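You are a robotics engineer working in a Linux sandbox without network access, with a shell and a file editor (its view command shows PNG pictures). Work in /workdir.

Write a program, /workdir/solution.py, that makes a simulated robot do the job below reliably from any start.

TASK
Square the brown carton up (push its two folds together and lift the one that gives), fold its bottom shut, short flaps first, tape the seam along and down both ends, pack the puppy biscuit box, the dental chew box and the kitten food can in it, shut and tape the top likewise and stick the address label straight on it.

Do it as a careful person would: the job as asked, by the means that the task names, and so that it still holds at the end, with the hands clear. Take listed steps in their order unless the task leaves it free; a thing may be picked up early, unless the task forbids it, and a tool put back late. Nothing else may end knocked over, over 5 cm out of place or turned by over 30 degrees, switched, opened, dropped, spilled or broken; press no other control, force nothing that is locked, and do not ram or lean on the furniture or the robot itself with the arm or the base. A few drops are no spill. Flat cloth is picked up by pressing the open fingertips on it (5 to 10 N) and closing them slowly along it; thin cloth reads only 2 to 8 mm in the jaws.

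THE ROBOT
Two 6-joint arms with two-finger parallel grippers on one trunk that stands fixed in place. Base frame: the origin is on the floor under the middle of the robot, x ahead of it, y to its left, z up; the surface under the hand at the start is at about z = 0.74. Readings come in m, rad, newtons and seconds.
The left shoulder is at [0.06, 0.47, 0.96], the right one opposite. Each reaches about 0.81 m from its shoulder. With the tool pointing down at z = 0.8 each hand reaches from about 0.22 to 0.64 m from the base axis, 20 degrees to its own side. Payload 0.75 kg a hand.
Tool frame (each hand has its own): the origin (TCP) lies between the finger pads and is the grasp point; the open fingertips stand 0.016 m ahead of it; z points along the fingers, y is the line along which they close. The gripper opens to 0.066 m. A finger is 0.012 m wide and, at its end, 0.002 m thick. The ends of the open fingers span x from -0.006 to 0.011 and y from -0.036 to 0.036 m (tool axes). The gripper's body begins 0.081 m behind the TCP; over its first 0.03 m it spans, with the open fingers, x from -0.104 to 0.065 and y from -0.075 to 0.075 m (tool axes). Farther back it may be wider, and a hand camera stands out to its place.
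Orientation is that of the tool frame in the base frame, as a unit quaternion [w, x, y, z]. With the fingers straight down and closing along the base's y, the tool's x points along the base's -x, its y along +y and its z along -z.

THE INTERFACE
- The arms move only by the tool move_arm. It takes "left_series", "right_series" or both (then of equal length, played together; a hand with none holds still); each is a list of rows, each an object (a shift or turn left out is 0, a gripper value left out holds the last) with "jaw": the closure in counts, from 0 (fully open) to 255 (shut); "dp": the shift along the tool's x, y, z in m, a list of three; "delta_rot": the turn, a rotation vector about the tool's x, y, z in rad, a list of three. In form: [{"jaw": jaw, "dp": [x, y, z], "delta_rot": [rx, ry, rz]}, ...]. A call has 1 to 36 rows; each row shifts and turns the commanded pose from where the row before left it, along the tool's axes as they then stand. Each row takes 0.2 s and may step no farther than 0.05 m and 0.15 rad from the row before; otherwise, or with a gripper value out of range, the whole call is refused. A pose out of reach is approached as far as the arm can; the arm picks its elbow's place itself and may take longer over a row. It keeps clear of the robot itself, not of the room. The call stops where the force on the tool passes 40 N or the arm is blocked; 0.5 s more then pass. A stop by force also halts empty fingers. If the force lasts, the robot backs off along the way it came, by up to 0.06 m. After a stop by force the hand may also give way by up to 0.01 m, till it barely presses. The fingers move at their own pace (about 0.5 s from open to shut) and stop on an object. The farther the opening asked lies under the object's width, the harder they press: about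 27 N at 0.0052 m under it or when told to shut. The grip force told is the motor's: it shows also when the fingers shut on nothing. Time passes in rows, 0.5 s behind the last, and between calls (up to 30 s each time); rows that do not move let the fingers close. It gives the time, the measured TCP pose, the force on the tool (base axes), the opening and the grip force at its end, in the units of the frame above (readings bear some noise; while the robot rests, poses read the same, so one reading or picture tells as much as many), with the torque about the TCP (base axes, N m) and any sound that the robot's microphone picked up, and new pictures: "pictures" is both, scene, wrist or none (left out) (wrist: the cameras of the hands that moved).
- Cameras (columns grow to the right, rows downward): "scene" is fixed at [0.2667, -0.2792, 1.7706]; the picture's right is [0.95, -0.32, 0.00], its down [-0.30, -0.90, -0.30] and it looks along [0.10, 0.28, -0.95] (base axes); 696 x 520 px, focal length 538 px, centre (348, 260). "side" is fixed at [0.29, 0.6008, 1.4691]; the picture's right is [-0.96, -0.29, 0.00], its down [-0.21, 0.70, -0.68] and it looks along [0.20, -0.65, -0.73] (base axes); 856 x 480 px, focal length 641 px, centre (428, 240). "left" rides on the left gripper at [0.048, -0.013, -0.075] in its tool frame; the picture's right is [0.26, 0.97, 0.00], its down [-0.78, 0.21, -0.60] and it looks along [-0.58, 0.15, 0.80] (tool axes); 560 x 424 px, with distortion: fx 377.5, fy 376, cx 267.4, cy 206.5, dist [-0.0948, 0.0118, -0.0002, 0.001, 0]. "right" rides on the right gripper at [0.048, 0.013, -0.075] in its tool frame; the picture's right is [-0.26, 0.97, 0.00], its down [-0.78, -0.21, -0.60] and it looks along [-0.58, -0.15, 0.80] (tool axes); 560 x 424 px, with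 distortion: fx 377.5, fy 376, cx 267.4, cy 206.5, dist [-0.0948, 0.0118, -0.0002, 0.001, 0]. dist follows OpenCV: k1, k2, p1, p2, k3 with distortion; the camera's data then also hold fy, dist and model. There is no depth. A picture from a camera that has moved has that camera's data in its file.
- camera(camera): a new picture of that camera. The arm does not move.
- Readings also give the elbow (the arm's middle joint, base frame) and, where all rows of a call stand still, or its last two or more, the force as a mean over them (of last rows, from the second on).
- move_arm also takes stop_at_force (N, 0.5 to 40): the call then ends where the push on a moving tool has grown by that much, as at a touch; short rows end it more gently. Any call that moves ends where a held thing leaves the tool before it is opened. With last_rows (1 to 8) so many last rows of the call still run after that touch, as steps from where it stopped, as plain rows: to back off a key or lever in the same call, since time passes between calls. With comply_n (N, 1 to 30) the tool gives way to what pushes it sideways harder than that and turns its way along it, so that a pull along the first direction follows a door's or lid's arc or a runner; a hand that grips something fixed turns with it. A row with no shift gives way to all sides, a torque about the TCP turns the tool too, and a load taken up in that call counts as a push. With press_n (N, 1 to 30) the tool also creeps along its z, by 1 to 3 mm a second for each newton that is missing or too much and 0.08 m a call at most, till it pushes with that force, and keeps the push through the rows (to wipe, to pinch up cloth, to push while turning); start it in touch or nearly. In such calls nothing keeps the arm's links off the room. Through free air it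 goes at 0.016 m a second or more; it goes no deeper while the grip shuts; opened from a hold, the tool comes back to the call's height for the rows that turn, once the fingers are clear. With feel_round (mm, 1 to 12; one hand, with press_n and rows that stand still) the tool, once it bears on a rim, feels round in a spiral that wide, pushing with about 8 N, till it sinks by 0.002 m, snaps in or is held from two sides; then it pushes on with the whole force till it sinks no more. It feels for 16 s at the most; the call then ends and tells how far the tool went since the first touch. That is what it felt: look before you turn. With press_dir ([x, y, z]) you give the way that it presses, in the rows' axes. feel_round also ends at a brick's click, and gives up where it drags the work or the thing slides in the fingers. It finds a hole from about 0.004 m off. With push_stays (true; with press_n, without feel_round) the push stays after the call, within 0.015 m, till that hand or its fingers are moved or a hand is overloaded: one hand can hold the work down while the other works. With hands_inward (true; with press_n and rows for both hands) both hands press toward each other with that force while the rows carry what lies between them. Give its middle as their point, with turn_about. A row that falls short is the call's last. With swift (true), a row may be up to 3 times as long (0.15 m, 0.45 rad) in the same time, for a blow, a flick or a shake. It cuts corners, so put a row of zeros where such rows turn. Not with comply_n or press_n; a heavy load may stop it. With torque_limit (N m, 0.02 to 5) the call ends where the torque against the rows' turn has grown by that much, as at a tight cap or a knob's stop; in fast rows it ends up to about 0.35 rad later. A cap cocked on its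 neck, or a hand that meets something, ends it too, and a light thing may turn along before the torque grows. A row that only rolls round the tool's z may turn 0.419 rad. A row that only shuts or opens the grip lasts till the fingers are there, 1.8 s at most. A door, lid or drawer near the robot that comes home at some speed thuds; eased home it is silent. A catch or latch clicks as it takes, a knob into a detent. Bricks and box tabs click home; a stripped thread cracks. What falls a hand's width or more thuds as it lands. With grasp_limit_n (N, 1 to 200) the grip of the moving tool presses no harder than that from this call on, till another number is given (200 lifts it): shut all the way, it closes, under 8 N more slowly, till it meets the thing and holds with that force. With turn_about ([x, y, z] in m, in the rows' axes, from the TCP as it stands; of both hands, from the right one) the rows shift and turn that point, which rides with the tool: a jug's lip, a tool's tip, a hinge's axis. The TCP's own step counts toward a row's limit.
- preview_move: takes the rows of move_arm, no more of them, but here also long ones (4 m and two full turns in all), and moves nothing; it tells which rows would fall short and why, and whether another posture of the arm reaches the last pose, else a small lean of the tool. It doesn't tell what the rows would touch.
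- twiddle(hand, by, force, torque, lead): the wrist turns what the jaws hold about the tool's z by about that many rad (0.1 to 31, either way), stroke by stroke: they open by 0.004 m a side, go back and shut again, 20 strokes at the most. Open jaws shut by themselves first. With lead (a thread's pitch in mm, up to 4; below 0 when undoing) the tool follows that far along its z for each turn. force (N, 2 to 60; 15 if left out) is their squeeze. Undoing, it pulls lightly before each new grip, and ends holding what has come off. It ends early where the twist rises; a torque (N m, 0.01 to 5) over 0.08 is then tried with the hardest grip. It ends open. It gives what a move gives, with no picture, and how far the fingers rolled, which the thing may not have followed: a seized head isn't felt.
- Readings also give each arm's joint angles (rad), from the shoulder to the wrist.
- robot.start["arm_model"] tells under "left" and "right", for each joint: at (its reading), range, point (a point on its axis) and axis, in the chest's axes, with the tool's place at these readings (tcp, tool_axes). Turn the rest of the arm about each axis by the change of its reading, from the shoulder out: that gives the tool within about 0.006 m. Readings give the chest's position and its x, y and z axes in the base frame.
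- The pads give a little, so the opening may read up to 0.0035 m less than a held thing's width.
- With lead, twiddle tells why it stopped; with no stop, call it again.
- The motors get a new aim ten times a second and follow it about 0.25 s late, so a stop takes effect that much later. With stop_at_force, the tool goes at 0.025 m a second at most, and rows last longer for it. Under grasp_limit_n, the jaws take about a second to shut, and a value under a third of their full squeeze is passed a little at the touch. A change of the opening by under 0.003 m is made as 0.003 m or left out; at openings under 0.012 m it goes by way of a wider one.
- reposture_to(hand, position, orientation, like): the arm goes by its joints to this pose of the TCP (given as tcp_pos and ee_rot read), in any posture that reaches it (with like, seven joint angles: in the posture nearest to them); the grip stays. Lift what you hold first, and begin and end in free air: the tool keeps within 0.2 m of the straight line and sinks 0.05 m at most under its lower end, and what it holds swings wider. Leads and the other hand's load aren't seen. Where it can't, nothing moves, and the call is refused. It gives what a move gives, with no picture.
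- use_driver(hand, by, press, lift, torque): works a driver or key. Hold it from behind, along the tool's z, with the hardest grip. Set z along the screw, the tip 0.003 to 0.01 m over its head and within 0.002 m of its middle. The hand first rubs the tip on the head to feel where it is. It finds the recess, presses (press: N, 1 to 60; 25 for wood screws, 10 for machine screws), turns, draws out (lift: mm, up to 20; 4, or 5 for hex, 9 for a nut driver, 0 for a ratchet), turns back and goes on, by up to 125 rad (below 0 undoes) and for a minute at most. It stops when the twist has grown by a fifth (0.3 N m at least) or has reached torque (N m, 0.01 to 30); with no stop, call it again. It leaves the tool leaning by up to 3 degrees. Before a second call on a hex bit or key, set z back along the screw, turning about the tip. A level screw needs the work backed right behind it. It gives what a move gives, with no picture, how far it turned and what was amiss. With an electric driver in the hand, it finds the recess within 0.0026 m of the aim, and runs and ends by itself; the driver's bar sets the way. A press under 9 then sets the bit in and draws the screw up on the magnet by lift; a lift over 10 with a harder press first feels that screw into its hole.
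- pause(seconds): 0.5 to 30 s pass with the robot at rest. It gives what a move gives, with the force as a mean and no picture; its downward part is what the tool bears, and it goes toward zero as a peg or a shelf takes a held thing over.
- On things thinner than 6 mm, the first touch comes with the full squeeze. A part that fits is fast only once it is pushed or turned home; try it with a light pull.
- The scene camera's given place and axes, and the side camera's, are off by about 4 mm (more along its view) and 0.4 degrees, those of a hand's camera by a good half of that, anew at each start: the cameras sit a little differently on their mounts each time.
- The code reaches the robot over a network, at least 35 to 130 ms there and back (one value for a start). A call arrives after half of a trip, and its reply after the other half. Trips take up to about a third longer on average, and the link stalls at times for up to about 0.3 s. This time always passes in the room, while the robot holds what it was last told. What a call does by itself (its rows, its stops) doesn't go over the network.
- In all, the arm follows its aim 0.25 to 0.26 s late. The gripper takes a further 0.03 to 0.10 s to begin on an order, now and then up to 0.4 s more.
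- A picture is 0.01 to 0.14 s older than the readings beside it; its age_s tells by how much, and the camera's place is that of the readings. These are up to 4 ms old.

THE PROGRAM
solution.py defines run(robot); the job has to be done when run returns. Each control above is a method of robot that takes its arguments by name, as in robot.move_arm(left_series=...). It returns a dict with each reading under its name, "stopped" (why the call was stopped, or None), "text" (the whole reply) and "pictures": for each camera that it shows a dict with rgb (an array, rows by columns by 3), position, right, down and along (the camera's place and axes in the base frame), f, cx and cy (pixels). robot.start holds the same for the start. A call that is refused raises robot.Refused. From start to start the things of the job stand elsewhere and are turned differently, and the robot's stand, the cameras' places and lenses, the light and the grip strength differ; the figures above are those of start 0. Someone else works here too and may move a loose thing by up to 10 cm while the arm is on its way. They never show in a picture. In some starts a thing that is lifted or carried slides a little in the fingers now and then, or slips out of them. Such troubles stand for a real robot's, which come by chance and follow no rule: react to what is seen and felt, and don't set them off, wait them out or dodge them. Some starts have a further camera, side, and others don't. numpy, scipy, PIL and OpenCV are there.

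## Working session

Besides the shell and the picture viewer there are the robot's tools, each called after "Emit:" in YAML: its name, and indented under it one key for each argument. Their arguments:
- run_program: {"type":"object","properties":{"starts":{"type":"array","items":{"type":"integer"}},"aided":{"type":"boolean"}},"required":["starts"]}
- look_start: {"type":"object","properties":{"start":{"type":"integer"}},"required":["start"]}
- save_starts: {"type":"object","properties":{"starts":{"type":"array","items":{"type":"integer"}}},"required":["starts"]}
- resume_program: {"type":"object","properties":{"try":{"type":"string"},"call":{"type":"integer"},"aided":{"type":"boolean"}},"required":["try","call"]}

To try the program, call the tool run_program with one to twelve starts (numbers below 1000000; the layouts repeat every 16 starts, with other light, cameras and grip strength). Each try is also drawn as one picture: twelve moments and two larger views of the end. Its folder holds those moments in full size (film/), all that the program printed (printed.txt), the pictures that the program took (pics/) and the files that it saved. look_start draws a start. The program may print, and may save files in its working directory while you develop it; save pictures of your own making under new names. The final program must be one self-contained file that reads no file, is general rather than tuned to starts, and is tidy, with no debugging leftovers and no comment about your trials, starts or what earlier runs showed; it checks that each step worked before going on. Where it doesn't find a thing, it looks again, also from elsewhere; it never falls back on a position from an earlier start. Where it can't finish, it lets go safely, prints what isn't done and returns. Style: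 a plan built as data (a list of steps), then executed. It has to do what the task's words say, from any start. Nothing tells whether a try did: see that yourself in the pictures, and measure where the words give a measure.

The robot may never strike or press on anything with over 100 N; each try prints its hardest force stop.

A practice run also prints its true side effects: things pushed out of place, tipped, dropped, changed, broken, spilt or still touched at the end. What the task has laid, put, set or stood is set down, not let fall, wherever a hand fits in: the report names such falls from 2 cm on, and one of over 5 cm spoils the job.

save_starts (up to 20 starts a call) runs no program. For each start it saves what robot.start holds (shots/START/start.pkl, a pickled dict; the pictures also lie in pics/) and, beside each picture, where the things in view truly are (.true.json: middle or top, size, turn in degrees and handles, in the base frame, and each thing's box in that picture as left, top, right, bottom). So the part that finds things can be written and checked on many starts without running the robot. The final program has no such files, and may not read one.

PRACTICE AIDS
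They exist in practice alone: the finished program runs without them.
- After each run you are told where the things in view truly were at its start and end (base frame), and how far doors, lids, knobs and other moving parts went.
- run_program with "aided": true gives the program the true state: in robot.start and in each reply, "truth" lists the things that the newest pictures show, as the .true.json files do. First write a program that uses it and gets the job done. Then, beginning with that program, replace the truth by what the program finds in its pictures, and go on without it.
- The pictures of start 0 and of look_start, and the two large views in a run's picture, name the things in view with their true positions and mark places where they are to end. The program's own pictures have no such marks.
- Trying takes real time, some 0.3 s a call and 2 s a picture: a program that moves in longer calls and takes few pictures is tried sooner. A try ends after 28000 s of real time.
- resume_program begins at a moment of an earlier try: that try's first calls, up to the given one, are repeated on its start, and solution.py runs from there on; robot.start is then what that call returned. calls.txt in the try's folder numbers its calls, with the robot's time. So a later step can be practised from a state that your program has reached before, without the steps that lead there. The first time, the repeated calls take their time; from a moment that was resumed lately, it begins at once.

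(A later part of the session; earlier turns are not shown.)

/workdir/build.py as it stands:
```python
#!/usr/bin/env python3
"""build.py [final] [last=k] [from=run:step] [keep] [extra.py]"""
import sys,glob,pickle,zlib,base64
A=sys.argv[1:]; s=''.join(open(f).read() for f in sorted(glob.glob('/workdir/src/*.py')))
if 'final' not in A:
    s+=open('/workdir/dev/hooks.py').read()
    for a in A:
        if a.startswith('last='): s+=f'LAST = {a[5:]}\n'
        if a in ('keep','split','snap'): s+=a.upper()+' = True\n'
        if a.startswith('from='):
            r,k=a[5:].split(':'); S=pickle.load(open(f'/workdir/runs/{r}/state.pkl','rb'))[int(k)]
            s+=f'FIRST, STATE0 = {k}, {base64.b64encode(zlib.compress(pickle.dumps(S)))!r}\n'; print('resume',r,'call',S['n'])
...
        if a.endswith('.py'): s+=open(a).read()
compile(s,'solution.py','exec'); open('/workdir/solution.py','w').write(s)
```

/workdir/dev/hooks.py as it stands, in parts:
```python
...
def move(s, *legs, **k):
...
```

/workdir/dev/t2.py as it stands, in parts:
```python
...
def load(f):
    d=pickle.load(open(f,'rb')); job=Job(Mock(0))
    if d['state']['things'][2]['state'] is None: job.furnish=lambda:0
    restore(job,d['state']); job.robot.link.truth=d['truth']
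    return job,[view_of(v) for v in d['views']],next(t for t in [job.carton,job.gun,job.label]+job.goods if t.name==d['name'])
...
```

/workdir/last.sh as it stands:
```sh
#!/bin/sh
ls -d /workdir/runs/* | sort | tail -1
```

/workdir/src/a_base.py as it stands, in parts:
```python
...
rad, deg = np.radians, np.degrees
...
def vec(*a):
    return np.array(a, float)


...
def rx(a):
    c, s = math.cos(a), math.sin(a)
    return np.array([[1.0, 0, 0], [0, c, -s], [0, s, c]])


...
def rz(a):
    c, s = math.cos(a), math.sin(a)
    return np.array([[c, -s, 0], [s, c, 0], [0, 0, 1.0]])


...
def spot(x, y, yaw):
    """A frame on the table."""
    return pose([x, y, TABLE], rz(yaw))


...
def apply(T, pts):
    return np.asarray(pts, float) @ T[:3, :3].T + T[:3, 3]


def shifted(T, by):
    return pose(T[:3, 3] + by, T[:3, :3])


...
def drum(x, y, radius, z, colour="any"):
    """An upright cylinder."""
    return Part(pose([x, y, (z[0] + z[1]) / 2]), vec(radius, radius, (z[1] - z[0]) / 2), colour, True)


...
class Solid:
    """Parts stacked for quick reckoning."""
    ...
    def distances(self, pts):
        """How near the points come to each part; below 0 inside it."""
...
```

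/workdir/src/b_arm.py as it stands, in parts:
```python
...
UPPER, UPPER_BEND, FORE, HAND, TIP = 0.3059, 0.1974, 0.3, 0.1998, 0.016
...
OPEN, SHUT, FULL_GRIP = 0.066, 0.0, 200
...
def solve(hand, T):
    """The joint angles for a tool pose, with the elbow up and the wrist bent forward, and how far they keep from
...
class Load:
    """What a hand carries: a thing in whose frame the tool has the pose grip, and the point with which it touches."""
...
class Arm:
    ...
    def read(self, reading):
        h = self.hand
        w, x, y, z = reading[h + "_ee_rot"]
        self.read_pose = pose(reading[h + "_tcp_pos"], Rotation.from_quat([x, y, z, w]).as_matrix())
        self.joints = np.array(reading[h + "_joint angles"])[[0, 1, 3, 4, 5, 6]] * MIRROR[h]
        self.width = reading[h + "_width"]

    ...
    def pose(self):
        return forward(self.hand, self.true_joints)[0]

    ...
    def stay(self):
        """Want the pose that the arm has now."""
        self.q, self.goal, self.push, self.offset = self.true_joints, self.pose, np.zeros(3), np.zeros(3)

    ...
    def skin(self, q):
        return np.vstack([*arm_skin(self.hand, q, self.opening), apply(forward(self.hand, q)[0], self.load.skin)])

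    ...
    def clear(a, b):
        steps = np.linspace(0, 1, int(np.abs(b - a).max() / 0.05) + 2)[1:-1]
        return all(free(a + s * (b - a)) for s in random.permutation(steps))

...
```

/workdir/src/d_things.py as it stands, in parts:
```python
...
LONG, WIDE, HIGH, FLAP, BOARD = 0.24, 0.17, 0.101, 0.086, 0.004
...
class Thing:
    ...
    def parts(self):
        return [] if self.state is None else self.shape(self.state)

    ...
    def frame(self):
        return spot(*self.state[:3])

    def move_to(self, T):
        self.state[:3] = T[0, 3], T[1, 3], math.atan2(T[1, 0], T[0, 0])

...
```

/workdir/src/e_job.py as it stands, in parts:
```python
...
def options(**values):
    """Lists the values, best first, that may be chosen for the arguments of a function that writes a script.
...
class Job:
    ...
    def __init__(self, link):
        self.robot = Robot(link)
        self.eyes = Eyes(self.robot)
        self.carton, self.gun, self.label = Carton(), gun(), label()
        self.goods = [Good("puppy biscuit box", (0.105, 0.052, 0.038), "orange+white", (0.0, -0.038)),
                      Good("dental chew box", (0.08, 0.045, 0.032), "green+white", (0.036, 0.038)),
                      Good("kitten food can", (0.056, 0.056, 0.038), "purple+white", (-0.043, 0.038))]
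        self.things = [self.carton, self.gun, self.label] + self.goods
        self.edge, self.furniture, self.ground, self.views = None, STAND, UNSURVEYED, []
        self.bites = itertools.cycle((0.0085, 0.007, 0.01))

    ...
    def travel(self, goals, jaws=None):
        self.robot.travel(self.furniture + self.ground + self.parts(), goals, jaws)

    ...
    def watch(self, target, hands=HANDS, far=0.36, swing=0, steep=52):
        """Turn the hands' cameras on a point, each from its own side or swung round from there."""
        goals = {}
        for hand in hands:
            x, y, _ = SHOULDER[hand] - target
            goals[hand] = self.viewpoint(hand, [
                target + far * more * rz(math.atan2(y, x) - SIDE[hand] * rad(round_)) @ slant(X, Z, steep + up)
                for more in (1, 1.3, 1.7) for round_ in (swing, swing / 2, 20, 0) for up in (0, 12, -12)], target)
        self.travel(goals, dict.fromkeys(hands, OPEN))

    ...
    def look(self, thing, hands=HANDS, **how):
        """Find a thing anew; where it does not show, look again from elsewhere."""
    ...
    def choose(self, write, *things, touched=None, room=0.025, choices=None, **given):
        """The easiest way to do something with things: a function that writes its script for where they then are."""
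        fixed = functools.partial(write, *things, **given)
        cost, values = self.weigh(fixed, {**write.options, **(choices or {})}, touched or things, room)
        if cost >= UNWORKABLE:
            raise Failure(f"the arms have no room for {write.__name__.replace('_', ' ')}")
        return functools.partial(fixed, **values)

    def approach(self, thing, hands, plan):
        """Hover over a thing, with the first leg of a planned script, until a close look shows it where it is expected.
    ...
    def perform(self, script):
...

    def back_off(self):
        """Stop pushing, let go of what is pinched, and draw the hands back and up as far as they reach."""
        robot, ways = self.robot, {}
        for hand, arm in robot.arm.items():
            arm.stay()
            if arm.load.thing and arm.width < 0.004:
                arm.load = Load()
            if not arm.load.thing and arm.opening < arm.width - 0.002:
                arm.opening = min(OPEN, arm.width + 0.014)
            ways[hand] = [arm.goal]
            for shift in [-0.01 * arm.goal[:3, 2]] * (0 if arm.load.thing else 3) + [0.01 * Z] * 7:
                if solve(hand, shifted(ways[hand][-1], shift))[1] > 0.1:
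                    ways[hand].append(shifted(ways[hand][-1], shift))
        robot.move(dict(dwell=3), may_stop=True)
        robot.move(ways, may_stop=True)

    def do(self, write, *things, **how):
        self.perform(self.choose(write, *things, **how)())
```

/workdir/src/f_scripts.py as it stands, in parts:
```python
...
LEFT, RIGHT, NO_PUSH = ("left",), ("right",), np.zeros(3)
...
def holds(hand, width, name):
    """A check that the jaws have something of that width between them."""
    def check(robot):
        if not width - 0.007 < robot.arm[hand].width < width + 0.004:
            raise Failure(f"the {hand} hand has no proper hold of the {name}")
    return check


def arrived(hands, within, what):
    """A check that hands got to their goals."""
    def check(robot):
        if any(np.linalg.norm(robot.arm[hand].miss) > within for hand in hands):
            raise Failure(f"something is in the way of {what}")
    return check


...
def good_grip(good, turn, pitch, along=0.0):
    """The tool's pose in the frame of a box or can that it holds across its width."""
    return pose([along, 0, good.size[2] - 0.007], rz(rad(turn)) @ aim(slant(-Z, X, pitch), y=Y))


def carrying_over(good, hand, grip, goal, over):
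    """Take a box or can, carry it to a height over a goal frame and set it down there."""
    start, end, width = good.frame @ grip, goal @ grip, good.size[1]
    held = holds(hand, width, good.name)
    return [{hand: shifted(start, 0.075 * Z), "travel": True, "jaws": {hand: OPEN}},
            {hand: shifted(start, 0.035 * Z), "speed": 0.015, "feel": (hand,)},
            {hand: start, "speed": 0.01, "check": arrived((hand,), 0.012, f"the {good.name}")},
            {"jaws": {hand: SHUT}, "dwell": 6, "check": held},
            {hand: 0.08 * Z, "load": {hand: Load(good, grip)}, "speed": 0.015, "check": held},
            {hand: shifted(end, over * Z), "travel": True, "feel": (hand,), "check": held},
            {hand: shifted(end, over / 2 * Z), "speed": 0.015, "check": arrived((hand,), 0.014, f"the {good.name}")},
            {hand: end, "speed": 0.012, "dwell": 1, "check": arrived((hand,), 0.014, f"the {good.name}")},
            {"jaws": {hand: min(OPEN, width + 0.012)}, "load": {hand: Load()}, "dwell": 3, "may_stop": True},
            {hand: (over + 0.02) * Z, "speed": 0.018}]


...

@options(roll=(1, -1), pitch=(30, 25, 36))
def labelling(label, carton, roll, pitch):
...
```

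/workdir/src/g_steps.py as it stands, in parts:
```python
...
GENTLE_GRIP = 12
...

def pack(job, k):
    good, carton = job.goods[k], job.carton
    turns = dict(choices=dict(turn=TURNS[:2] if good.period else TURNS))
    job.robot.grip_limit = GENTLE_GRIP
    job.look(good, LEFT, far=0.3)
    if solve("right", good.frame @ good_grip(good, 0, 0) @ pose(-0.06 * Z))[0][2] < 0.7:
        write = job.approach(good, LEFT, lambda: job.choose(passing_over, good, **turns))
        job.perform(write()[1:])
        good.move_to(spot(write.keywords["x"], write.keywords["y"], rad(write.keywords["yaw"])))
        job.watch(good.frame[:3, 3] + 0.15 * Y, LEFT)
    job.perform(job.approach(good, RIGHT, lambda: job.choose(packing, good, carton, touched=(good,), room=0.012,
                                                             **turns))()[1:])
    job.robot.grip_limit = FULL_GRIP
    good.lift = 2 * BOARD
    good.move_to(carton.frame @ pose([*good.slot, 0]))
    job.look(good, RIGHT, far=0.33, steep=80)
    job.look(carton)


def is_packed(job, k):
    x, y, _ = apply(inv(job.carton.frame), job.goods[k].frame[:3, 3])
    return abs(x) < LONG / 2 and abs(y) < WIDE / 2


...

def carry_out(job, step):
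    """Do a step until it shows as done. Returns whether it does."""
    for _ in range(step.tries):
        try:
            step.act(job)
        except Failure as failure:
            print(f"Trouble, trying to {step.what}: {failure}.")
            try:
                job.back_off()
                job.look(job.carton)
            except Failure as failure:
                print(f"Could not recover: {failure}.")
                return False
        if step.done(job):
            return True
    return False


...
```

View /workdir/v/a.png

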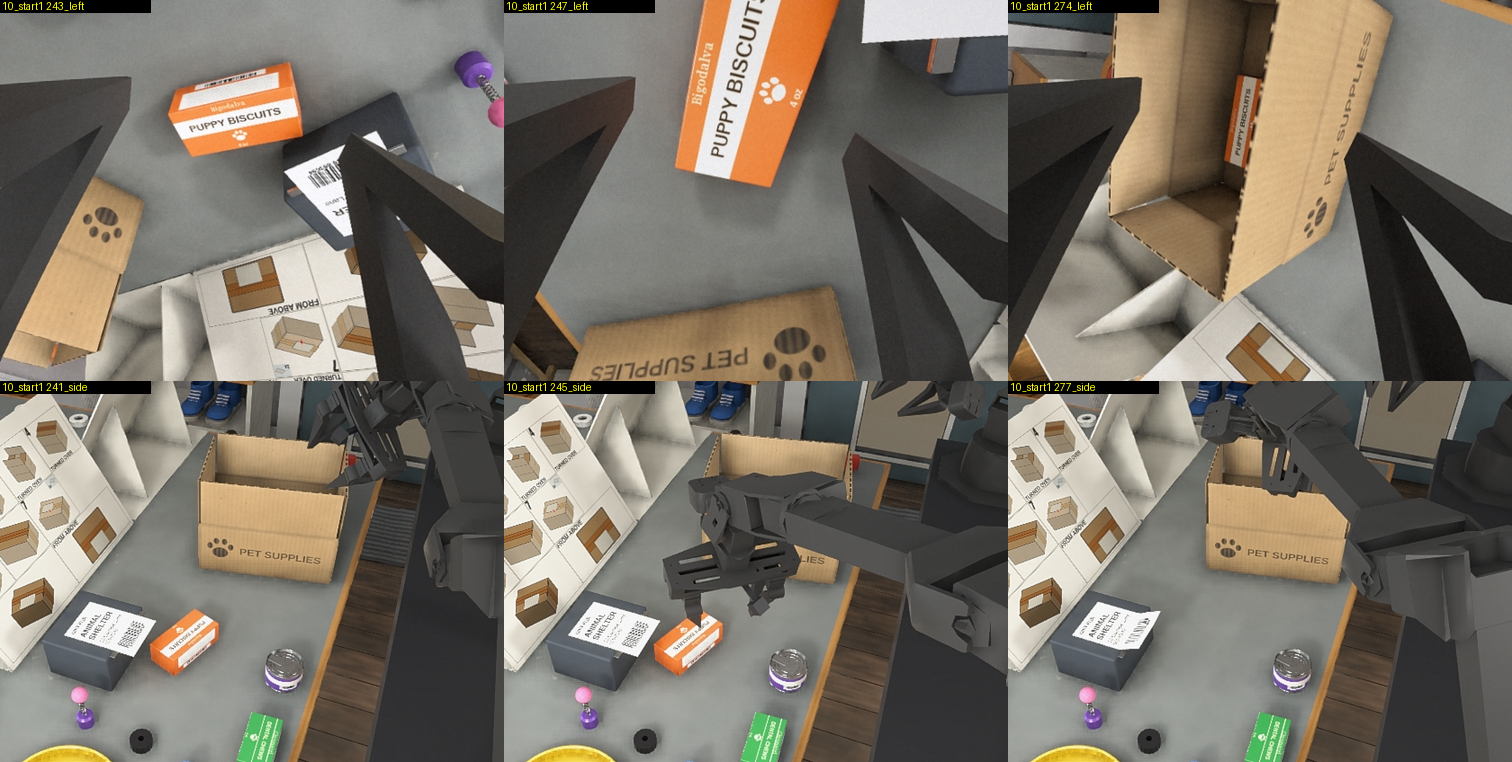

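```bash
cd /workdir; cat > dev/ed.py <<'E'
def sub(f, a, b, n=1):
    f='/workdir/'+f; s=open(f).read(); assert s.count(a)>=1, (f,a); open(f,'w').write(s.replace(a,b) if n==0 else s.replace(a,b,n))
def span(f, a, b, new):
    f='/workdir/'+f; s=open(f).read(); i=s.index(a); j=s.index(b,i) if b else len(s); open(f,'w').write(s[:i]+new+s[j:])
A,B,C,D,E,F,G=['src/'+n+'.py' for n in 'a_base b_arm c_eyes d_things e_job f_scripts g_steps'.split()]; H='dev/hooks.py'
E
python3 - <<'E'
import sys; sys.path.insert(0,'dev')
from ed import *
span(F,'def carrying_over','@options(roll=(1, -1), pitch=(30, 25, 36))','''def taking(good, hand, grip, away):
    """Take a box or can, draw it away (x, y) from what overhangs it and lift it."""
    start, held = good.frame @ grip, holds(hand, good.size[1], good.name)
    return [{hand: shifted(start, 0.085 * Z), "travel": True, "jaws": {hand: OPEN}},
            {hand: shifted(start, 0.035 * Z), "speed": 0.015, "feel": (hand,)},
            {hand: start, "speed": 0.01, "check": arrived((hand,), 0.012, f"the {good.name}")},
            {"jaws": {hand: SHUT}, "dwell": 6, "check": held},
            {hand: [shifted(start, vec(*away, z)) for z in (0.015, 0.04, 0.065)], "load": {hand: Load(good, grip)},
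             "speed": 0.015, "check": held}]


def setting_down(good, hand, way):
    """Lower a box or can through some tool poses, let it go at the last and rise to the height of the first."""
    held, free = holds(hand, good.size[1], good.name), arrived((hand,), 0.014, f"the {good.name}")
    return [{hand: way[0], "travel": True, "feel": (hand,), "check": held},
            *[{hand: T, "speed": 0.012, "check": lambda robot: (held(robot), free(robot))} for T in way[1:]],
            {"jaws": {hand: min(OPEN, good.size[1] + 0.012)}, "load": {hand: Load()}, "dwell": 3, "may_stop": True},
            {hand: (way[0][2, 3] - way[-1][2, 3] + 0.02) * Z, "speed": 0.018}]


def standing_on_table(good, hand, grip, goal):
    return setting_down(good, hand, [shifted(goal @ grip, z * Z) for z in (0.05, 0.0)])


TURNS = (0, 180, 90, -90, 45, -45, 135, -135)
AWAYS = ((0, 0), (-0.025, 0), (0, -0.025), (-0.02, -0.02), (0.025, 0), (0, 0.025))


@options(turn=TURNS, pitch=(0, 15, -15, 28, -28), away=AWAYS, x=(0.34, 0.36, 0.32, 0.38, 0.3, 0.41),
         y=(-0.04, -0.06, -0.02, -0.08, 0.0), yaw=tuple(range(0, 360, 30)))
def passing_over(good, turn, pitch, away, x, y, yaw):
    """Set a box or can down with the left hand where the right one can take it."""
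    goal, grip = spot(x, y, rad(yaw)), good_grip(good, turn, pitch)
    room = [drum(0, 0, 0.085, (0.11, 0.13))] + good.own
    return [*taking(good, "left", grip, away), *standing_on_table(good, "left", grip, goal),
            dict(sweep=apply(goal, skin(room, 0.04)))]


@options(turn=TURNS, end=(0, 180), pitch=(0, 10, -10, 20, -20), along=(0, 0.015, -0.015), away=AWAYS)
def packing(good, carton, turn, end, pitch, along, away):
    """Set a box or can down in its slot. The hand only just fits between the long flaps, so it leans over and goes in
    by a zigzag: first the fingers, then the lower end of its body, then the upper end."""
    (x, y), grip = good.slot, good_grip(good, turn, pitch, along if good.period else 0)
    side, lean = math.copysign(1, y), rad(24)
    T = pose([x, 0, 2 * BOARD + 0.003 + good.size[1] / 2 * math.sin(lean)], rx(side * lean) @ rz(rad(end - turn))) @ grip
    _, tip_y, tip_z = apply(T, TIP * Z)
    way = [carton.frame @ shifted(T, [0, side * out - tip_y, z - tip_z]) for out, z in (
        (0.025, 0.24), (0.03, 0.195), (0.048, 0.175), (0.048, 0.125), (0.034, 0.105), (0.034, 0.065), (0.04, tip_z))]
    ends = [part for k in (0, 2) for part in carton.parts[3 * k:3 * k + 2]]
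    return [*taking(good, "right", grip, away), *[dict(leg, shun=ends) for leg in setting_down(good, "right", way)]]


''')
sub(E,"self.travel(goals, dict.fromkeys(hands, OPEN))","self.travel(goals, {hand: OPEN for hand in hands if not self.robot.arm[hand].load.thing})")
span(E,'    def back_off','    def do(self','''    def back_off(self):
        """Stop pushing, let go of what is pinched, and draw the hands back and up till they are clear."""
        robot, ways = self.robot, {}
        for hand, arm in robot.arm.items():
            arm.stay()
            if arm.load.thing and arm.load.mass and arm.width < 0.004:
                arm.load = Load()
            if not arm.load.thing and arm.opening < arm.width - 0.002:
                arm.opening = min(OPEN, arm.width + 0.014)
            ways[hand], solid = [arm.goal], Solid(self.ground + self.parts())
            level = abs(arm.goal[2, 2]) < 0.8 and not arm.load.thing
            for k, shift in enumerate([-0.01 * arm.goal[:3, 2]] * (3 * level) + [0.01 * Z] * 22):
                T = shifted(ways[hand][-1], shift)
                q, slack = solve(hand, T)
                if slack > 0.1 and (k < 5 or solid.distances(arm.skin(q)).min() < 0.04):
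                    ways[hand].append(T)
        robot.move(dict(dwell=3), may_stop=True)
        robot.move(ways, may_stop=True)

''')
span(G,'def pack(','def is_packed','''def pack(job, k):
    good, carton = job.goods[k], job.carton
    turns = dict(choices=dict(turn=TURNS[:2] if good.period else TURNS))
    job.robot.grip_limit = GENTLE_GRIP
    job.look(good, LEFT, far=0.3)
    if solve("right", good.frame @ good_grip(good, 0, 0) @ pose(-0.06 * Z))[0][2] < 0.7:
        write = job.approach(good, LEFT, lambda: job.choose(passing_over, good, **turns))
        job.perform(write()[1:])
        good.move_to(spot(write.keywords["x"], write.keywords["y"], rad(write.keywords["yaw"])))
        job.watch(good.frame[:3, 3] + 0.15 * Y, LEFT)
    job.perform(job.approach(good, RIGHT, lambda: job.choose(packing, good, carton, room=0.02, **turns))()[1:])
    job.robot.grip_limit = FULL_GRIP
    good.lift = 2 * BOARD
    good.move_to(carton.frame @ pose([*good.slot, 0]))
    job.look(good, RIGHT, far=0.33, steep=80)
    job.look(carton)


''')
sub(G,'''def carry_out(job, step):''','''def recover(job):
    """Get clear, put back what the hands carry and see where the carton is."""
    job.back_off()
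    for hand, arm in job.robot.arm.items():
        thing = arm.load.thing
        if thing is job.gun:
            job.do(laying_the_gun_down, thing)
        elif thing in job.goods:
            job.perform(standing_on_table(thing, hand, arm.load.grip, thing.frame))
    job.robot.grip_limit = FULL_GRIP
    job.look(job.carton)


def carry_out(job, step):''')
sub(G,'''                job.back_off()
                job.look(job.carton)
''','''                recover(job)
''')
sub(D,"(0.0, -0.038)" ,"(0.0, -0.038)") if False else None
sub(E,'(0.0, -0.038)','(0.0, -0.05)'); sub(E,'(0.036, 0.038)','(0.036, 0.05)'); sub(E,'(-0.043, 0.038)','(-0.043, 0.05)')
E
./build.py from=110_start1:7 last=10
```

```text
resume 110_start1 call 204
```

Emit:
resume_program:
  try: "110_start1"
  call: 204
  aided: true

```text
start 1: the program ran to its end; ended at 671 s after 119 calls; force stops 0; side effects: none; picture: runs/111_start1/film.png
truly, at the start (base frame, m): brown carton middle [0.46, -0.113, 0.742], turned -90.0 degrees; puppy biscuit box middle [0.481, 0.086, 0.759], turned 70.0 degrees; brown carton inside top [0.415, -0.113, 0.828], turned -90.0 degrees; dental chew box middle [0.313, 0.223, 0.756], turned 93.0 degrees; kitten food can middle [0.317, 0.087, 0.759], turned 77.0 degrees; address label middle [0.575, 0.147, 0.815], turned -90.0 degrees; brown carton left bottom flap middle [0.37, -0.077, 0.749], turned to 0.0 degrees (shut 90.0, open 0.0); brown carton front bottom flap middle [0.366, -0.113, 0.742], turned to 0.0 degrees (shut 90.0, open 0.0); brown carton back bottom flap middle [0.366, -0.282, 0.752], turned to 0.0 degrees (shut 90.0, open 0.0); brown carton left wall middle [0.46, -0.077, 0.749], turned to 2.0 degrees (shut 90.0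, open 0.0); orange ball middle [0.327, 0.301, 0.762], turned -90.0 degrees; brown carton right bottom flap middle [0.37, -0.318, 0.745], turned to -0.0 degrees (shut 90.0, open 0.0); brown carton back wall middle [0.46, -0.282, 0.752], turned to 178.0 degrees (shut 90.0, open 0.0); blue ball middle [0.389, 0.301, 0.762], turned -90.0 degrees; brown carton right wall middle [0.46, -0.318, 0.745], turned to 2.0 degrees (shut 90.0, open 0.0); brown carton left top flap middle [0.55, -0.077, 0.749], turned to 0.0 degrees (shut 90.0, open 0.0)
truly, at the end (base frame, m): brown carton middle [0.449, -0.304, 0.792], turned -170.0 degrees; puppy biscuit box middle [0.437, -0.266, 0.766], turned 9.0 degrees; brown carton inside top [0.433, -0.219, 0.748], turned -170.0 degrees; dental chew box middle [0.467, -0.163, 0.763], turned -169.0 degrees; kitten food can middle [0.378, -0.182, 0.766], turned 87.0 degrees; address label middle [0.575, 0.147, 0.815], turned -90.0 degrees; brown carton back top flap middle [0.416, -0.134, 0.886], turned to 1.4 degrees (shut 90.0, open 0.0); brown carton right top flap middle [0.313, -0.241, 0.882], turned to 0.0 degrees (shut 90.0, open 0.0); brown carton front top flap middle [0.449, -0.303, 0.886], turned to 1.5 degrees (shut 90.0, open 0.0); brown carton back wall middle [0.416, -0.133, 0.792], turned to 90.6 degrees (shut 90.0, open 0.0); brown carton right wall middle [0.313, -0.241, 0.792], turned to 89.4 degrees (shut 90.0, open 0.0); brown carton left top flap middle [0.552, -0.197, 0.882], turned to -0.0 degrees (shut 90.0, open 0.0); brown carton right bottom flap middle [0.355, -0.233, 0.746], turned to 89.9 degrees (shut 90.0, open 0.0); brown carton back bottom flap middle [0.424, -0.176, 0.742], turned to 90.2 degrees (shut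 90.0, open 0.0); brown carton front bottom flap middle [0.441, -0.262, 0.742], turned to 90.2 degrees (shut 90.0, open 0.0); brown carton left wall middle [0.552, -0.197, 0.792], turned to 89.4 degrees (shut 90.0, open 0.0)
truly, parts that move: brown carton left bottom flap turns from 90 (shut) to 0 (open) degrees: 0 at the start, 0 to 90 on the way, 89.9 at the end; brown carton front bottom flap turns from 90 (shut) to 0 (open) degrees: 0 at the start, 0 to 90.2 on the way, 90.2 at the end; brown carton back bottom flap turns from 90 (shut) to 0 (open) degrees: 0 at the start, 0 to 90.3 on the way, 90.2 at the end; brown carton left wall turns from 90 (shut) to 0 (open) degrees: 2 at the start, 2 to 89.4 on the way, 89.4 at the end; brown carton right bottom flap turns from 90 (shut) to 0 (open) degrees: -0 at the start, -0 to 90 on the way, 89.9 at the end; brown carton back wall turns from 90 (shut) to 0 (open) degrees: 178 at the start, 90.6 to 178 on the way, 90.6 at the end; brown carton right wall turns from 90 (shut) to 0 (open) degrees: 2 at the start, 2 to 89.5 on the way, 89.4 at the end; brown carton left top flap turns from 90 (shut) to 0 (open) degrees: 0 at the start, -0.1 to 0 on the way, -0 at the end
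```

```bash
cd /workdir; d=$(./last.sh); sed -E 's/ wall=89| (bb|fb|lb|rb)=90| t90//g' $d/log.txt | cut -c1-110 | head -90
```

```text
STEP 7 pack the puppy biscuit box [204] t=0
  see[208] puppy biscui q0.76/1 [479,93] -110 err[-2,7] -0.3 z0.759 t0
  plan passing_over 0.3 away:(-0.025, 0)
  see[210] puppy biscui q0.62/1 [481,95] -110 err[0,9] 0.5 z0.759 t0
   .[211] l[481,95,790] m[1,2,-2] F[0,0,2] w66 C[449,-304,792] y-170  
   .[212] l[481,95,755] m[1,1,2] F[0,0,1] w66 C[449,-304,792] y-170  
   .[213] l[481,95,755] m[1,2,0] F[-2,1,4] w50 C[449,-304,792] y-170  
   .[214] l[456,95,820] m[3,1,3] F[0,0,-3] w50 C[449,-304,792] y-170  
   .[216] l[340,-40,755] m[2,1,2] F[-1,3,4] w50 C[449,-304,792] y-170  
   .[217] l[340,-40,755] m[-1,2,-3] F[-2,5,1] w64 C[449,-304,792] y-170  
   .[218] l[340,-40,825] m[1,1,4] F[0,0,-2] w64 C[449,-304,792] y-170  
  plan packing 0.0 end:180
  see[221] puppy biscui q0.61/2 [342,-37] 0 err[-3,6] 0.3 z0.759 t0
   .[222] r[342,-37,790] m[-1,-2,0] F[0,0,1] w66 C[449,-304,792] y-170  
   .[223] r[342,-37,755] m[-1,-1,-1] F[1,0,1] w66 C[449,-304,792] y-170  
   .[224] r[342,-37,755] m[-1,-2,-3] F[0,-2,3] w50 C[449,-304,792] y-170  
   .[225] r[342,-37,820] m[1,0,2] F[0,0,-3] w50 C[449,-304,792] y-170  
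   .[228] r[441,-243,935] m[0,0,-4] F[-1,0,2] w50 C[449,-304,792] y-170  
   .[229] r[445,-261,915] m[0,0,0] F[4,3,-2] w50 C[449,-304,792] y-170  
   .[230] r[445,-261,865] m[0,0,-2] F[0,0,0] w50 C[449,-304,792] y-170  
   .[231] r[442,-247,845] m[0,1,-3] F[-2,-4,-1] w50 C[449,-304,792] y-170  
   .[232] r[442,-247,805] m[-2,1,-3] F[0,0,1] w50 C[449,-304,792] y-170  
   .[233] r[443,-253,775] m[0,-1,-3] F[1,0,0] w50 C[449,-304,792] y-170  
   MOVED [234] puppy biscuit box [436,-258,779]->[437,-266,766]
   .[234] r[443,-253,775] m[0,0,-3] F[0,0,1] w64 C[449,-304,792] y-170  
   .[235] r[443,-253,1000] m[1,-1,0] F[-1,1,-1] w64 C[449,-304,792] y-170  
  see[239] puppy biscui q0.71/1 [440,-261] 9 err[3,5] 0.4 z0.766 t0
  see[244] brown carton q0.72/1 [435,-214] [11,90,7,11,-5,2] err[2,5,1] 1.3 | C[449,-304,792] y-170 
STEP 8 pack the dental chew box [244] t=545.4
  see[248] dental chew  q0.65/1 [311,227] -86 err[-2,4] 0.6 z0.756 t0
  plan passing_over 0.0 pitch:15
  see[250] dental chew  q0.66/1 [311,229] -86 err[-2,6] 0.6 z0.756 t0
   .[251] l[312,225,785] m[3,2,-1] F[-1,-1,2] w64 C[449,-304,792] y-170  
   .[252] l[312,225,750] m[0,1,-1] F[1,0,2] w64 C[449,-304,792] y-170  
   .[253] l[312,225,750] m[0,1,-1] F[1,0,3] w44 C[449,-304,792] y-170  
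   .[254] l[312,225,815] m[1,0,1] F[0,0,-3] w44 C[449,-304,792] y-170  
   .[256] l[344,-40,750] m[0,1,0] F[0,0,2] w44 C[449,-304,792] y-170  
   .[257] l[344,-40,750] m[0,2,-3] F[0,2,1] w57 C[449,-304,792] y-170  
   .[258] l[344,-40,820] m[2,0,3] F[1,0,-2] w57 C[449,-304,792] y-170  
  plan packing 0.2 pitch:20 along:-0.015
  see[261] dental chew  q0.53/2 [338,-37] 0 err[-5,6] 0.2 z0.756 t0
   .[262] r[328,-37,785] m[-2,-2,2] F[1,0,1] w64 C[449,-304,792] y-170  
   .[263] r[328,-37,750] m[-2,1,2] F[0,0,1] w64 C[449,-304,792] y-170  
   .[264] r[328,-37,750] m[-2,-1,-1] F[-2,-3,2] w44 C[449,-304,792] y-170  
   .[265] r[328,-37,815] m[0,2,4] F[0,0,-2] w44 C[449,-304,792] y-170  
   .[267] r[455,-179,935] m[-1,-1,0] F[0,0,1] w44 C[449,-304,792] y-170  
   .[268] r[452,-162,915] m[-2,1,-1] F[0,0,0] w44 C[449,-304,792] y-170  
   .[269] r[452,-162,865] m[-2,1,-1] F[0,1,0] w44 C[449,-304,792] y-170  
   .[270] r[454,-176,845] m[-1,1,-1] F[0,0,1] w44 C[449,-304,792] y-170  
   .[271] r[454,-176,805] m[0,0,-1] F[0,1,0] w44 C[449,-304,792] y-170  
   .[272] r[453,-170,769] m[-1,1,-1] F[-1,0,1] w44 C[449,-304,792] y-170  
   MOVED [273] dental chew box [468,-172,777]->[467,-163,763]
   .[273] r[453,-170,769] m[0,1,0] F[-2,-1,1] w57 C[449,-304,792] y-170  
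   .[274] r[453,-170,1000] m[-2,2,2] F[-1,0,-1] w57 C[449,-304,792] y-170  
  see[278] dental chew  q0.71/1 [467,-158] 11 err[0,5] 0.3 z0.763 t0
  see[283] brown carton q0.75/1 [434,-214] [11,90,7,10,-2,2] err[2,5,1] 1.2 | C[449,-304,792] y-170 
STEP 9 pack the kitten food can [283] t=611.5
  see[287] kitten food  q0.70/5 [317,90] 0 err[0,3] 13.0 z0.759 t0
  plan passing_over 0.0 pitch:15
  see[289] kitten food  q0.70/5 [314,90] 0 err[-3,3] 13.0 z0.759 t0
   .[290] l[319,90,791] m[2,2,1] F[0,0,1] w66 C[449,-304,792] y-170  
   .[291] l[319,90,756] m[0,1,0] F[0,-1,2] w66 C[449,-304,792] y-170  
   .[292] l[319,90,756] m[0,2,-2] F[0,0,6] w55 C[449,-304,792] y-170  
   .[293] l[319,90,821] m[0,0,-1] F[0,0,-2] w55 C[449,-304,792] y-170  
   .[295] l[344,-40,756] m[2,0,2] F[0,-1,0] w55 C[449,-304,792] y-170  
   .[296] l[344,-40,756] m[1,2,-2] F[-1,2,1] w66 C[449,-304,792] y-170  
   .[297] l[344,-40,826] m[1,1,2] F[0,0,-2] w66 C[449,-304,792] y-170  
  plan packing 0.0 
  see[300] kitten food  q0.69/5 [344,-38] 0 err[1,5] 13.0 z0.759 t0
   .[301] r[344,-38,790] m[-2,-1,1] F[0,0,1] w66 C[449,-304,792] y-170  
   .[302] r[344,-38,755] m[2,-1,-1] F[0,1,0] w66 C[449,-304,792] y-170  
   .[303] r[344,-38,755] m[0,-2,-3] F[0,2,6] w55 C[449,-304,792] y-170  
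   .[304] r[344,-38,820] m[3,0,4] F[1,0,-3] w55 C[449,-304,792] y-170  
   .[307] r[386,-193,935] m[-1,1,-1] F[1,-1,0] w55 C[449,-304,792] y-170  
   .[308] r[383,-175,915] m[-3,1,0] F[0,0,1] w55 C[449,-304,792] y-170  
   .[309] r[383,-175,865] m[-3,1,-1] F[1,1,1] w55 C[449,-304,792] y-170  
   .[310] r[386,-189,845] m[-3,-1,-1] F[1,1,0] w55 C[449,-304,792] y-170  
   .[311] r[386,-189,805] m[-2,-1,0] F[1,1,0] w55 C[449,-304,792] y-170  
   .[312] r[385,-183,776] m[-3,-1,-1] F[1,1,1] w55 C[449,-304,792] y-170  
   MOVED [313] kitten food can [379,-189,781]->[378,-182,766]
   .[313] r[385,-183,776] m[-2,1,-2] F[0,0,2] w66 C[449,-304,792] y-170  
   .[314] r[385,-183,1000] m[-4,1,1] F[0,1,-1] w66 C[449,-304,792] y-170  
  see[318] kitten food  q0.76/5 [379,-171] 11 err[1,11] 14.2 z0.766 t0
  see[323] brown carton q0.75/1 [434,-215] [11,90,7,10,1,2] err[2,3,1] 1.2 | C[449,-304,792] y-170 
STEP 10 check the contents [323] t=670.4
ALL DONE
END [323] t=670.4
```

```bash
cd /workdir && ls && wc -l src/* && cat build.py && ls runs | tail -20
```

```text
__pycache__
build.py
dev
exp
last.sh
mk.sh
mont.py
old
pics
runs
shots
show.sh
solution.py
src
start0
v
   164 src/a_base.py
   355 src/b_arm.py
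   182 src/c_eyes.py
   340 src/d_things.py
   267 src/e_job.py
   433 src/f_scripts.py
   241 src/g_steps.py
  1982 total
#!/usr/bin/env python3
"""build.py [final] [last=k] [from=run:step] [keep] [extra.py]"""
import sys,glob,pickle,zlib,base64
A=sys.argv[1:]; s=''.join(open(f).read() for f in sorted(glob.glob('/workdir/src/*.py')))
if 'final' not in A:
    s+=open('/workdir/dev/hooks.py').read()
    for a in A:
        if a.startswith('last='): s+=f'LAST = {a[5:]}\n'
        if a in ('keep','split','snap'): s+=a.upper()+' = True\n'
        if a.startswith('from='):
            r,k=a[5:].split(':'); S=pickle.load(open(f'/workdir/runs/{r}/state.pkl','rb'))[int(k)]
            s+=f'FIRST, STATE0 = {k}, {base64.b64encode(zlib.compress(pickle.dumps(S)))!r}\n'; print('resume',r,'call',S['n'])
        if a.startswith('at='): s+=f'FIRST = {a[3:]}\n'
        if a.startswith('split='): s+=f'SPLITS = ({a[6:]},)\n'
        if a.endswith('.py'): s+=open(a).read()
compile(s,'solution.py','exec'); open('/workdir/solution.py','w').write(s)
095_start7
096_start7
097_start7
098_start7
099_start7
100_start7
101_start7
102_start7
103_start7
104_start7
105_start7
106_start0
106_start1
106_start2
106_start3
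107_start1
108_start1
109_start1
110_start1
111_start1
```

```bash
cd /workdir && cat src/g_steps.py
```

```text
# ---------------------------------------------------------------- the steps

SHORT, LONG_ONES = (4, 6), (5, 7)
UPRIGHT = tuple((k, ()) for k in range(3, 8))
GENTLE_GRIP = 12
END_VIEWS = ((0.29, 0.13, 0.17), (0.25, 0.17, 0.2), (0.22, 0.2, 0.17), (0.22, 0.1, 0.26), (0.15, 0.25, 0.25))
ACROSS = dict(x=(0.40, 0.42, 0.38, 0.44, 0.36), y=(-0.15, -0.13, -0.17, -0.11, -0.19, -0.09), yaw=(-90, -80, -100, -70))
ASLANT = dict(x=(0.40, 0.42, 0.38, 0.44, 0.36), y=(-0.14, -0.12, -0.16, -0.1, -0.18, -0.2), yaw=(-25, -32, -18, -40))


def bring(job, places, *writers):
    """Slide the standing carton to one of some places, unless the scripts can be done with ease where it is."""
    carton = job.carton
    choices = {name: values for writer in writers for name, values in getattr(writer, "func", writer).options.items()}

    def write(x, y, yaw, **values):
        there = carton.at(x, y, rad(yaw))
        script = [dict(sweep=skin(there.parts, 0.05))]
        for writer in writers:
            script += writer(there, **{name: values[name] for name in getattr(writer, "func", writer).options})
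        return script

    best = None
    for _ in range(3):
        x, y, yaw = *carton.state[:2], deg(carton.state[2])
        here = math.inf
        if min(places["yaw"]) - 10 < yaw < max(places["yaw"]) + 10:
            here = job.weigh(functools.partial(write, x, y, yaw), choices, (carton,))[0]
        if here < 1.5:
            return
        best, values = job.weigh(write, {**places, **choices}, (carton,)) if best is None else (best, values)
        if here < 1.3 * best + 1.5:
            return
        goal = spot(values["x"], values["y"], rad(values["yaw"]))
        job.do(shifting, carton, goal=goal)
        carton.move_to(goal)
        job.look(carton)


def square_up(job):
    carton, bite = job.carton, next(job.bites)
    write = job.approach(carton, HANDS, lambda: job.choose(squaring, carton, bite=bite))
    flat, barred = carton.state[3] > rad(174), carton.state[3] > rad(100)
    carton.expect(loose=[(3, (75, 90, 105, 120, 135, 150, 165, 178))])
    job.perform(write()[1:])
    carton.state[:2] -= barred * write.keywords["slide"] * carton.frame[:2, 0]
    carton.state[3] = rad(125 if flat else 90)
    job.look(carton)


def is_square(job):
    return abs(deg(job.carton.state[3]) - 90) < 7


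def tumble(job, writer, stance, turn, **angles):
    """Turn the carton on to another side and see how it has come to stand."""
    carton = job.carton
    write = job.choose(writer, carton)
    try:
        job.perform(write())
    finally:
        carton.doubt()
        carton.stance = stance
        carton.move_to(spot(write.keywords["x"], write.keywords["y"], rad(write.keywords["yaw"] + turn)))
        carton.expect(**angles)
    job.look(carton)


def stand_up(job):
    tumble(job, standing_up, "on flaps", -90, skew=180 - deg(job.carton.state[3]), loose=UPRIGHT)


def turn_over(job):
    tumble(job, turning_over, "on bottom", 0, flaps=(0, 0, 0, 0), loose=UPRIGHT[1:])


def stands(stance):
    return lambda job: job.carton.stance == stance


def fold_short_flaps(job):
    carton = job.carton
    bring(job, ACROSS, folding_short_flaps)
    job.do(folding_short_flaps, carton)
    carton.expect(flaps=(78, 0, 78, 0), skew=90, loose=[(3, ()), (5, ()), (7, ()), *[(k, (0, 30, 55)) for k in SHORT]])
    job.look(carton)


def short_flaps_lie(job):
    return all(job.carton.state[k] > rad(62) for k in SHORT)


def measure_grip(job):
    """How the gun, which slips round as it is lifted, sits in the right hand."""
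    tool, held = job.robot.right.pose, Thing("tape gun", job.gun.own, 0)
    held.shape = lambda state: placed(tool @ inv(gun_grip(*state)), job.gun.own)
    held.spread = vec(4, 0.003, 0.003)
    job.views = [job.eyes.shoot(camera) for camera in (*HANDS, *job.eyes.fixed)]
    found = [refine(held, vec(lean, 0.05, 0.016), job.views, [Solid(job.parts())]) for lean in (42, 50, 58)]
    return gun_grip(*max(found, key=lambda result: result[1])[0])


def fold_long_flaps(job):
    carton = job.carton
    bring(job, ASLANT, folding_long_flaps, holding_shut, functools.partial(taping, gun=job.gun, grip=gun_grip(*GUN_HANGS)))
    job.do(folding_long_flaps, carton)
    carton.expect(flaps=(87, 50, 87, 50), skew=90, loose=[(k, (10, 30)) for k in LONG_ONES])
    job.look(carton)


def long_flaps_lean(job):
    return all(job.carton.state[k] > rad(42) for k in LONG_ONES)


def tape(job):
    carton, gun, robot = job.carton, job.gun, job.robot
    job.do(holding_shut, carton)
    carton.expect(flaps=(90, 90, 90, 90), skew=90)
    job.look(carton, RIGHT)
    job.perform(job.approach(gun, RIGHT, lambda: job.choose(taking_the_gun, gun))()[1:])
    job.perform(job.choose(taping, carton, gun, grip=gun_grip(*GUN_HANGS))()[:1])
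    grip, robot.heard = measure_grip(job), ""
    job.do(taping, carton, gun, grip=grip)
    job.do(laying_the_gun_down, gun)
    job.find(gun, RIGHT)
    K = carton.frame
    job.travel({hand: job.viewpoint(hand, [apply(K, [-side * x, side * y, carton.top + z]) for x, y, z in END_VIEWS],
                                    apply(K, [-side * LONG / 2, 0, carton.top - 0.02])) for hand, side in SIDE.items()},
               dict.fromkeys(HANDS, OPEN))
    if not job.find(carton, [*HANDS, *job.eyes.fixed]):
        job.look(carton)


def is_taped(job):
    """Whether the pictures show the tape, which is yellower than the card, all along the seam and on both ends."""
    carton, end = job.carton, LONG / 2 + BOARD
    places = [(x, carton.top, Z) for x in np.linspace(-0.1, 0.1, 5)]
    places += [(side * end, carton.top - 0.03, side * X) for side in (-1, 1)]
    for x, z, face in places:
        line, found = apply(carton.frame, [(x, y, z) for y in (-0.06, 0.06, -0.005, 0.005)]), []
        for view in job.views:
            px = view.project(line)[None]
            if sample(view.clear, px).all() and unit(view.T[:3, 3] - line[2]) @ carton.frame[:3, :3] @ face > 0.25:
                _, green, blue = np.log(sample(cv2.blur(view.rgb, (5, 5)), px)[0] + 8.0).T
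                found.append(min((green - blue)[2:]) - min((green - blue)[:2]))
        if found and max(found) < 0.15:
            return False
    return True


def pack(job, k):
    good, carton = job.goods[k], job.carton
    turns = dict(choices=dict(turn=TURNS[:2] if good.period else TURNS))
    job.robot.grip_limit = GENTLE_GRIP
    job.look(good, LEFT, far=0.3)
    if solve("right", good.frame @ good_grip(good, 0, 0) @ pose(-0.06 * Z))[0][2] < 0.7:
        write = job.approach(good, LEFT, lambda: job.choose(passing_over, good, **turns))
        job.perform(write()[1:])
        good.move_to(spot(write.keywords["x"], write.keywords["y"], rad(write.keywords["yaw"])))
        job.watch(good.frame[:3, 3] + 0.15 * Y, LEFT)
    job.perform(job.approach(good, RIGHT, lambda: job.choose(packing, good, carton, room=0.02, **turns))()[1:])
    job.robot.grip_limit = FULL_GRIP
    good.lift = 2 * BOARD
    good.move_to(carton.frame @ pose([*good.slot, 0]))
    job.look(good, RIGHT, far=0.33, steep=80)
    job.look(carton)


def is_packed(job, k):
    x, y, _ = apply(inv(job.carton.frame), job.goods[k].frame[:3, 3])
    return abs(x) < LONG / 2 and abs(y) < WIDE / 2


def count_goods(job):
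    """From here on what is in the carton moves with it."""
    job.things = [thing for thing in job.things if thing not in job.goods]


def stick_label(job):
    carton, label = job.carton, job.label
    job.look(label, LEFT, far=0.25, steep=65)
    job.perform(job.approach(label, LEFT, lambda: job.choose(labelling, label, carton))()[1:])
    job.do(smoothing, carton)
    job.look(carton)


Step = namedtuple("Step", "what act done tries")
SHUTTING = [Step("fold the short flaps of the {}", fold_short_flaps, short_flaps_lie, 3),
            Step("fold the long flaps of the {}", fold_long_flaps, long_flaps_lean, 3),
            Step("tape the {}", tape, is_taped, 2)]
PLAN = [Step("find the things", Job.survey, lambda job: all(thing.parts for thing in job.things), 1),
        Step("square the carton up", square_up, is_square, 8),
        Step("stand the carton up", stand_up, stands("on flaps"), 2),
        *[step._replace(what=step.what.format("bottom")) for step in SHUTTING],
        Step("turn the carton over", turn_over, stands("on bottom"), 2),
        *[Step(f"pack the {name}", functools.partial(pack, k=k), functools.partial(is_packed, k=k), 3)
          for k, name in enumerate(("puppy biscuit box", "dental chew box", "kitten food can"))],
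        Step("check the contents", count_goods, lambda job: True, 1),
        *[step._replace(what=step.what.format("top")) for step in SHUTTING],
        Step("stick the address label on", stick_label, lambda job: True, 2)]


def recover(job):
    """Get clear, put back what the hands carry and see where the carton is."""
    job.back_off()
    for hand, arm in job.robot.arm.items():
        thing = arm.load.thing
        if thing is job.gun:
            job.do(laying_the_gun_down, thing)
        elif thing in job.goods:
            job.perform(standing_on_table(thing, hand, arm.load.grip, thing.frame))
    job.robot.grip_limit = FULL_GRIP
    job.look(job.carton)


def carry_out(job, step):
    """Do a step until it shows as done. Returns whether it does."""
    for _ in range(step.tries):
        try:
            step.act(job)
        except Failure as failure:
            print(f"Trouble, trying to {step.what}: {failure}.")
            try:
                recover(job)
            except Failure as failure:
                print(f"Could not recover: {failure}.")
                return False
        if step.done(job):
            return True
    return False


def run(robot):
    job = Job(robot)
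    for k, step in enumerate(PLAN):
        if not carry_out(job, step):
            print("Not done: " + "; ".join(rest.what for rest in PLAN[k:]) + ".")
            return
    print("The carton is packed, taped and labelled.")
```

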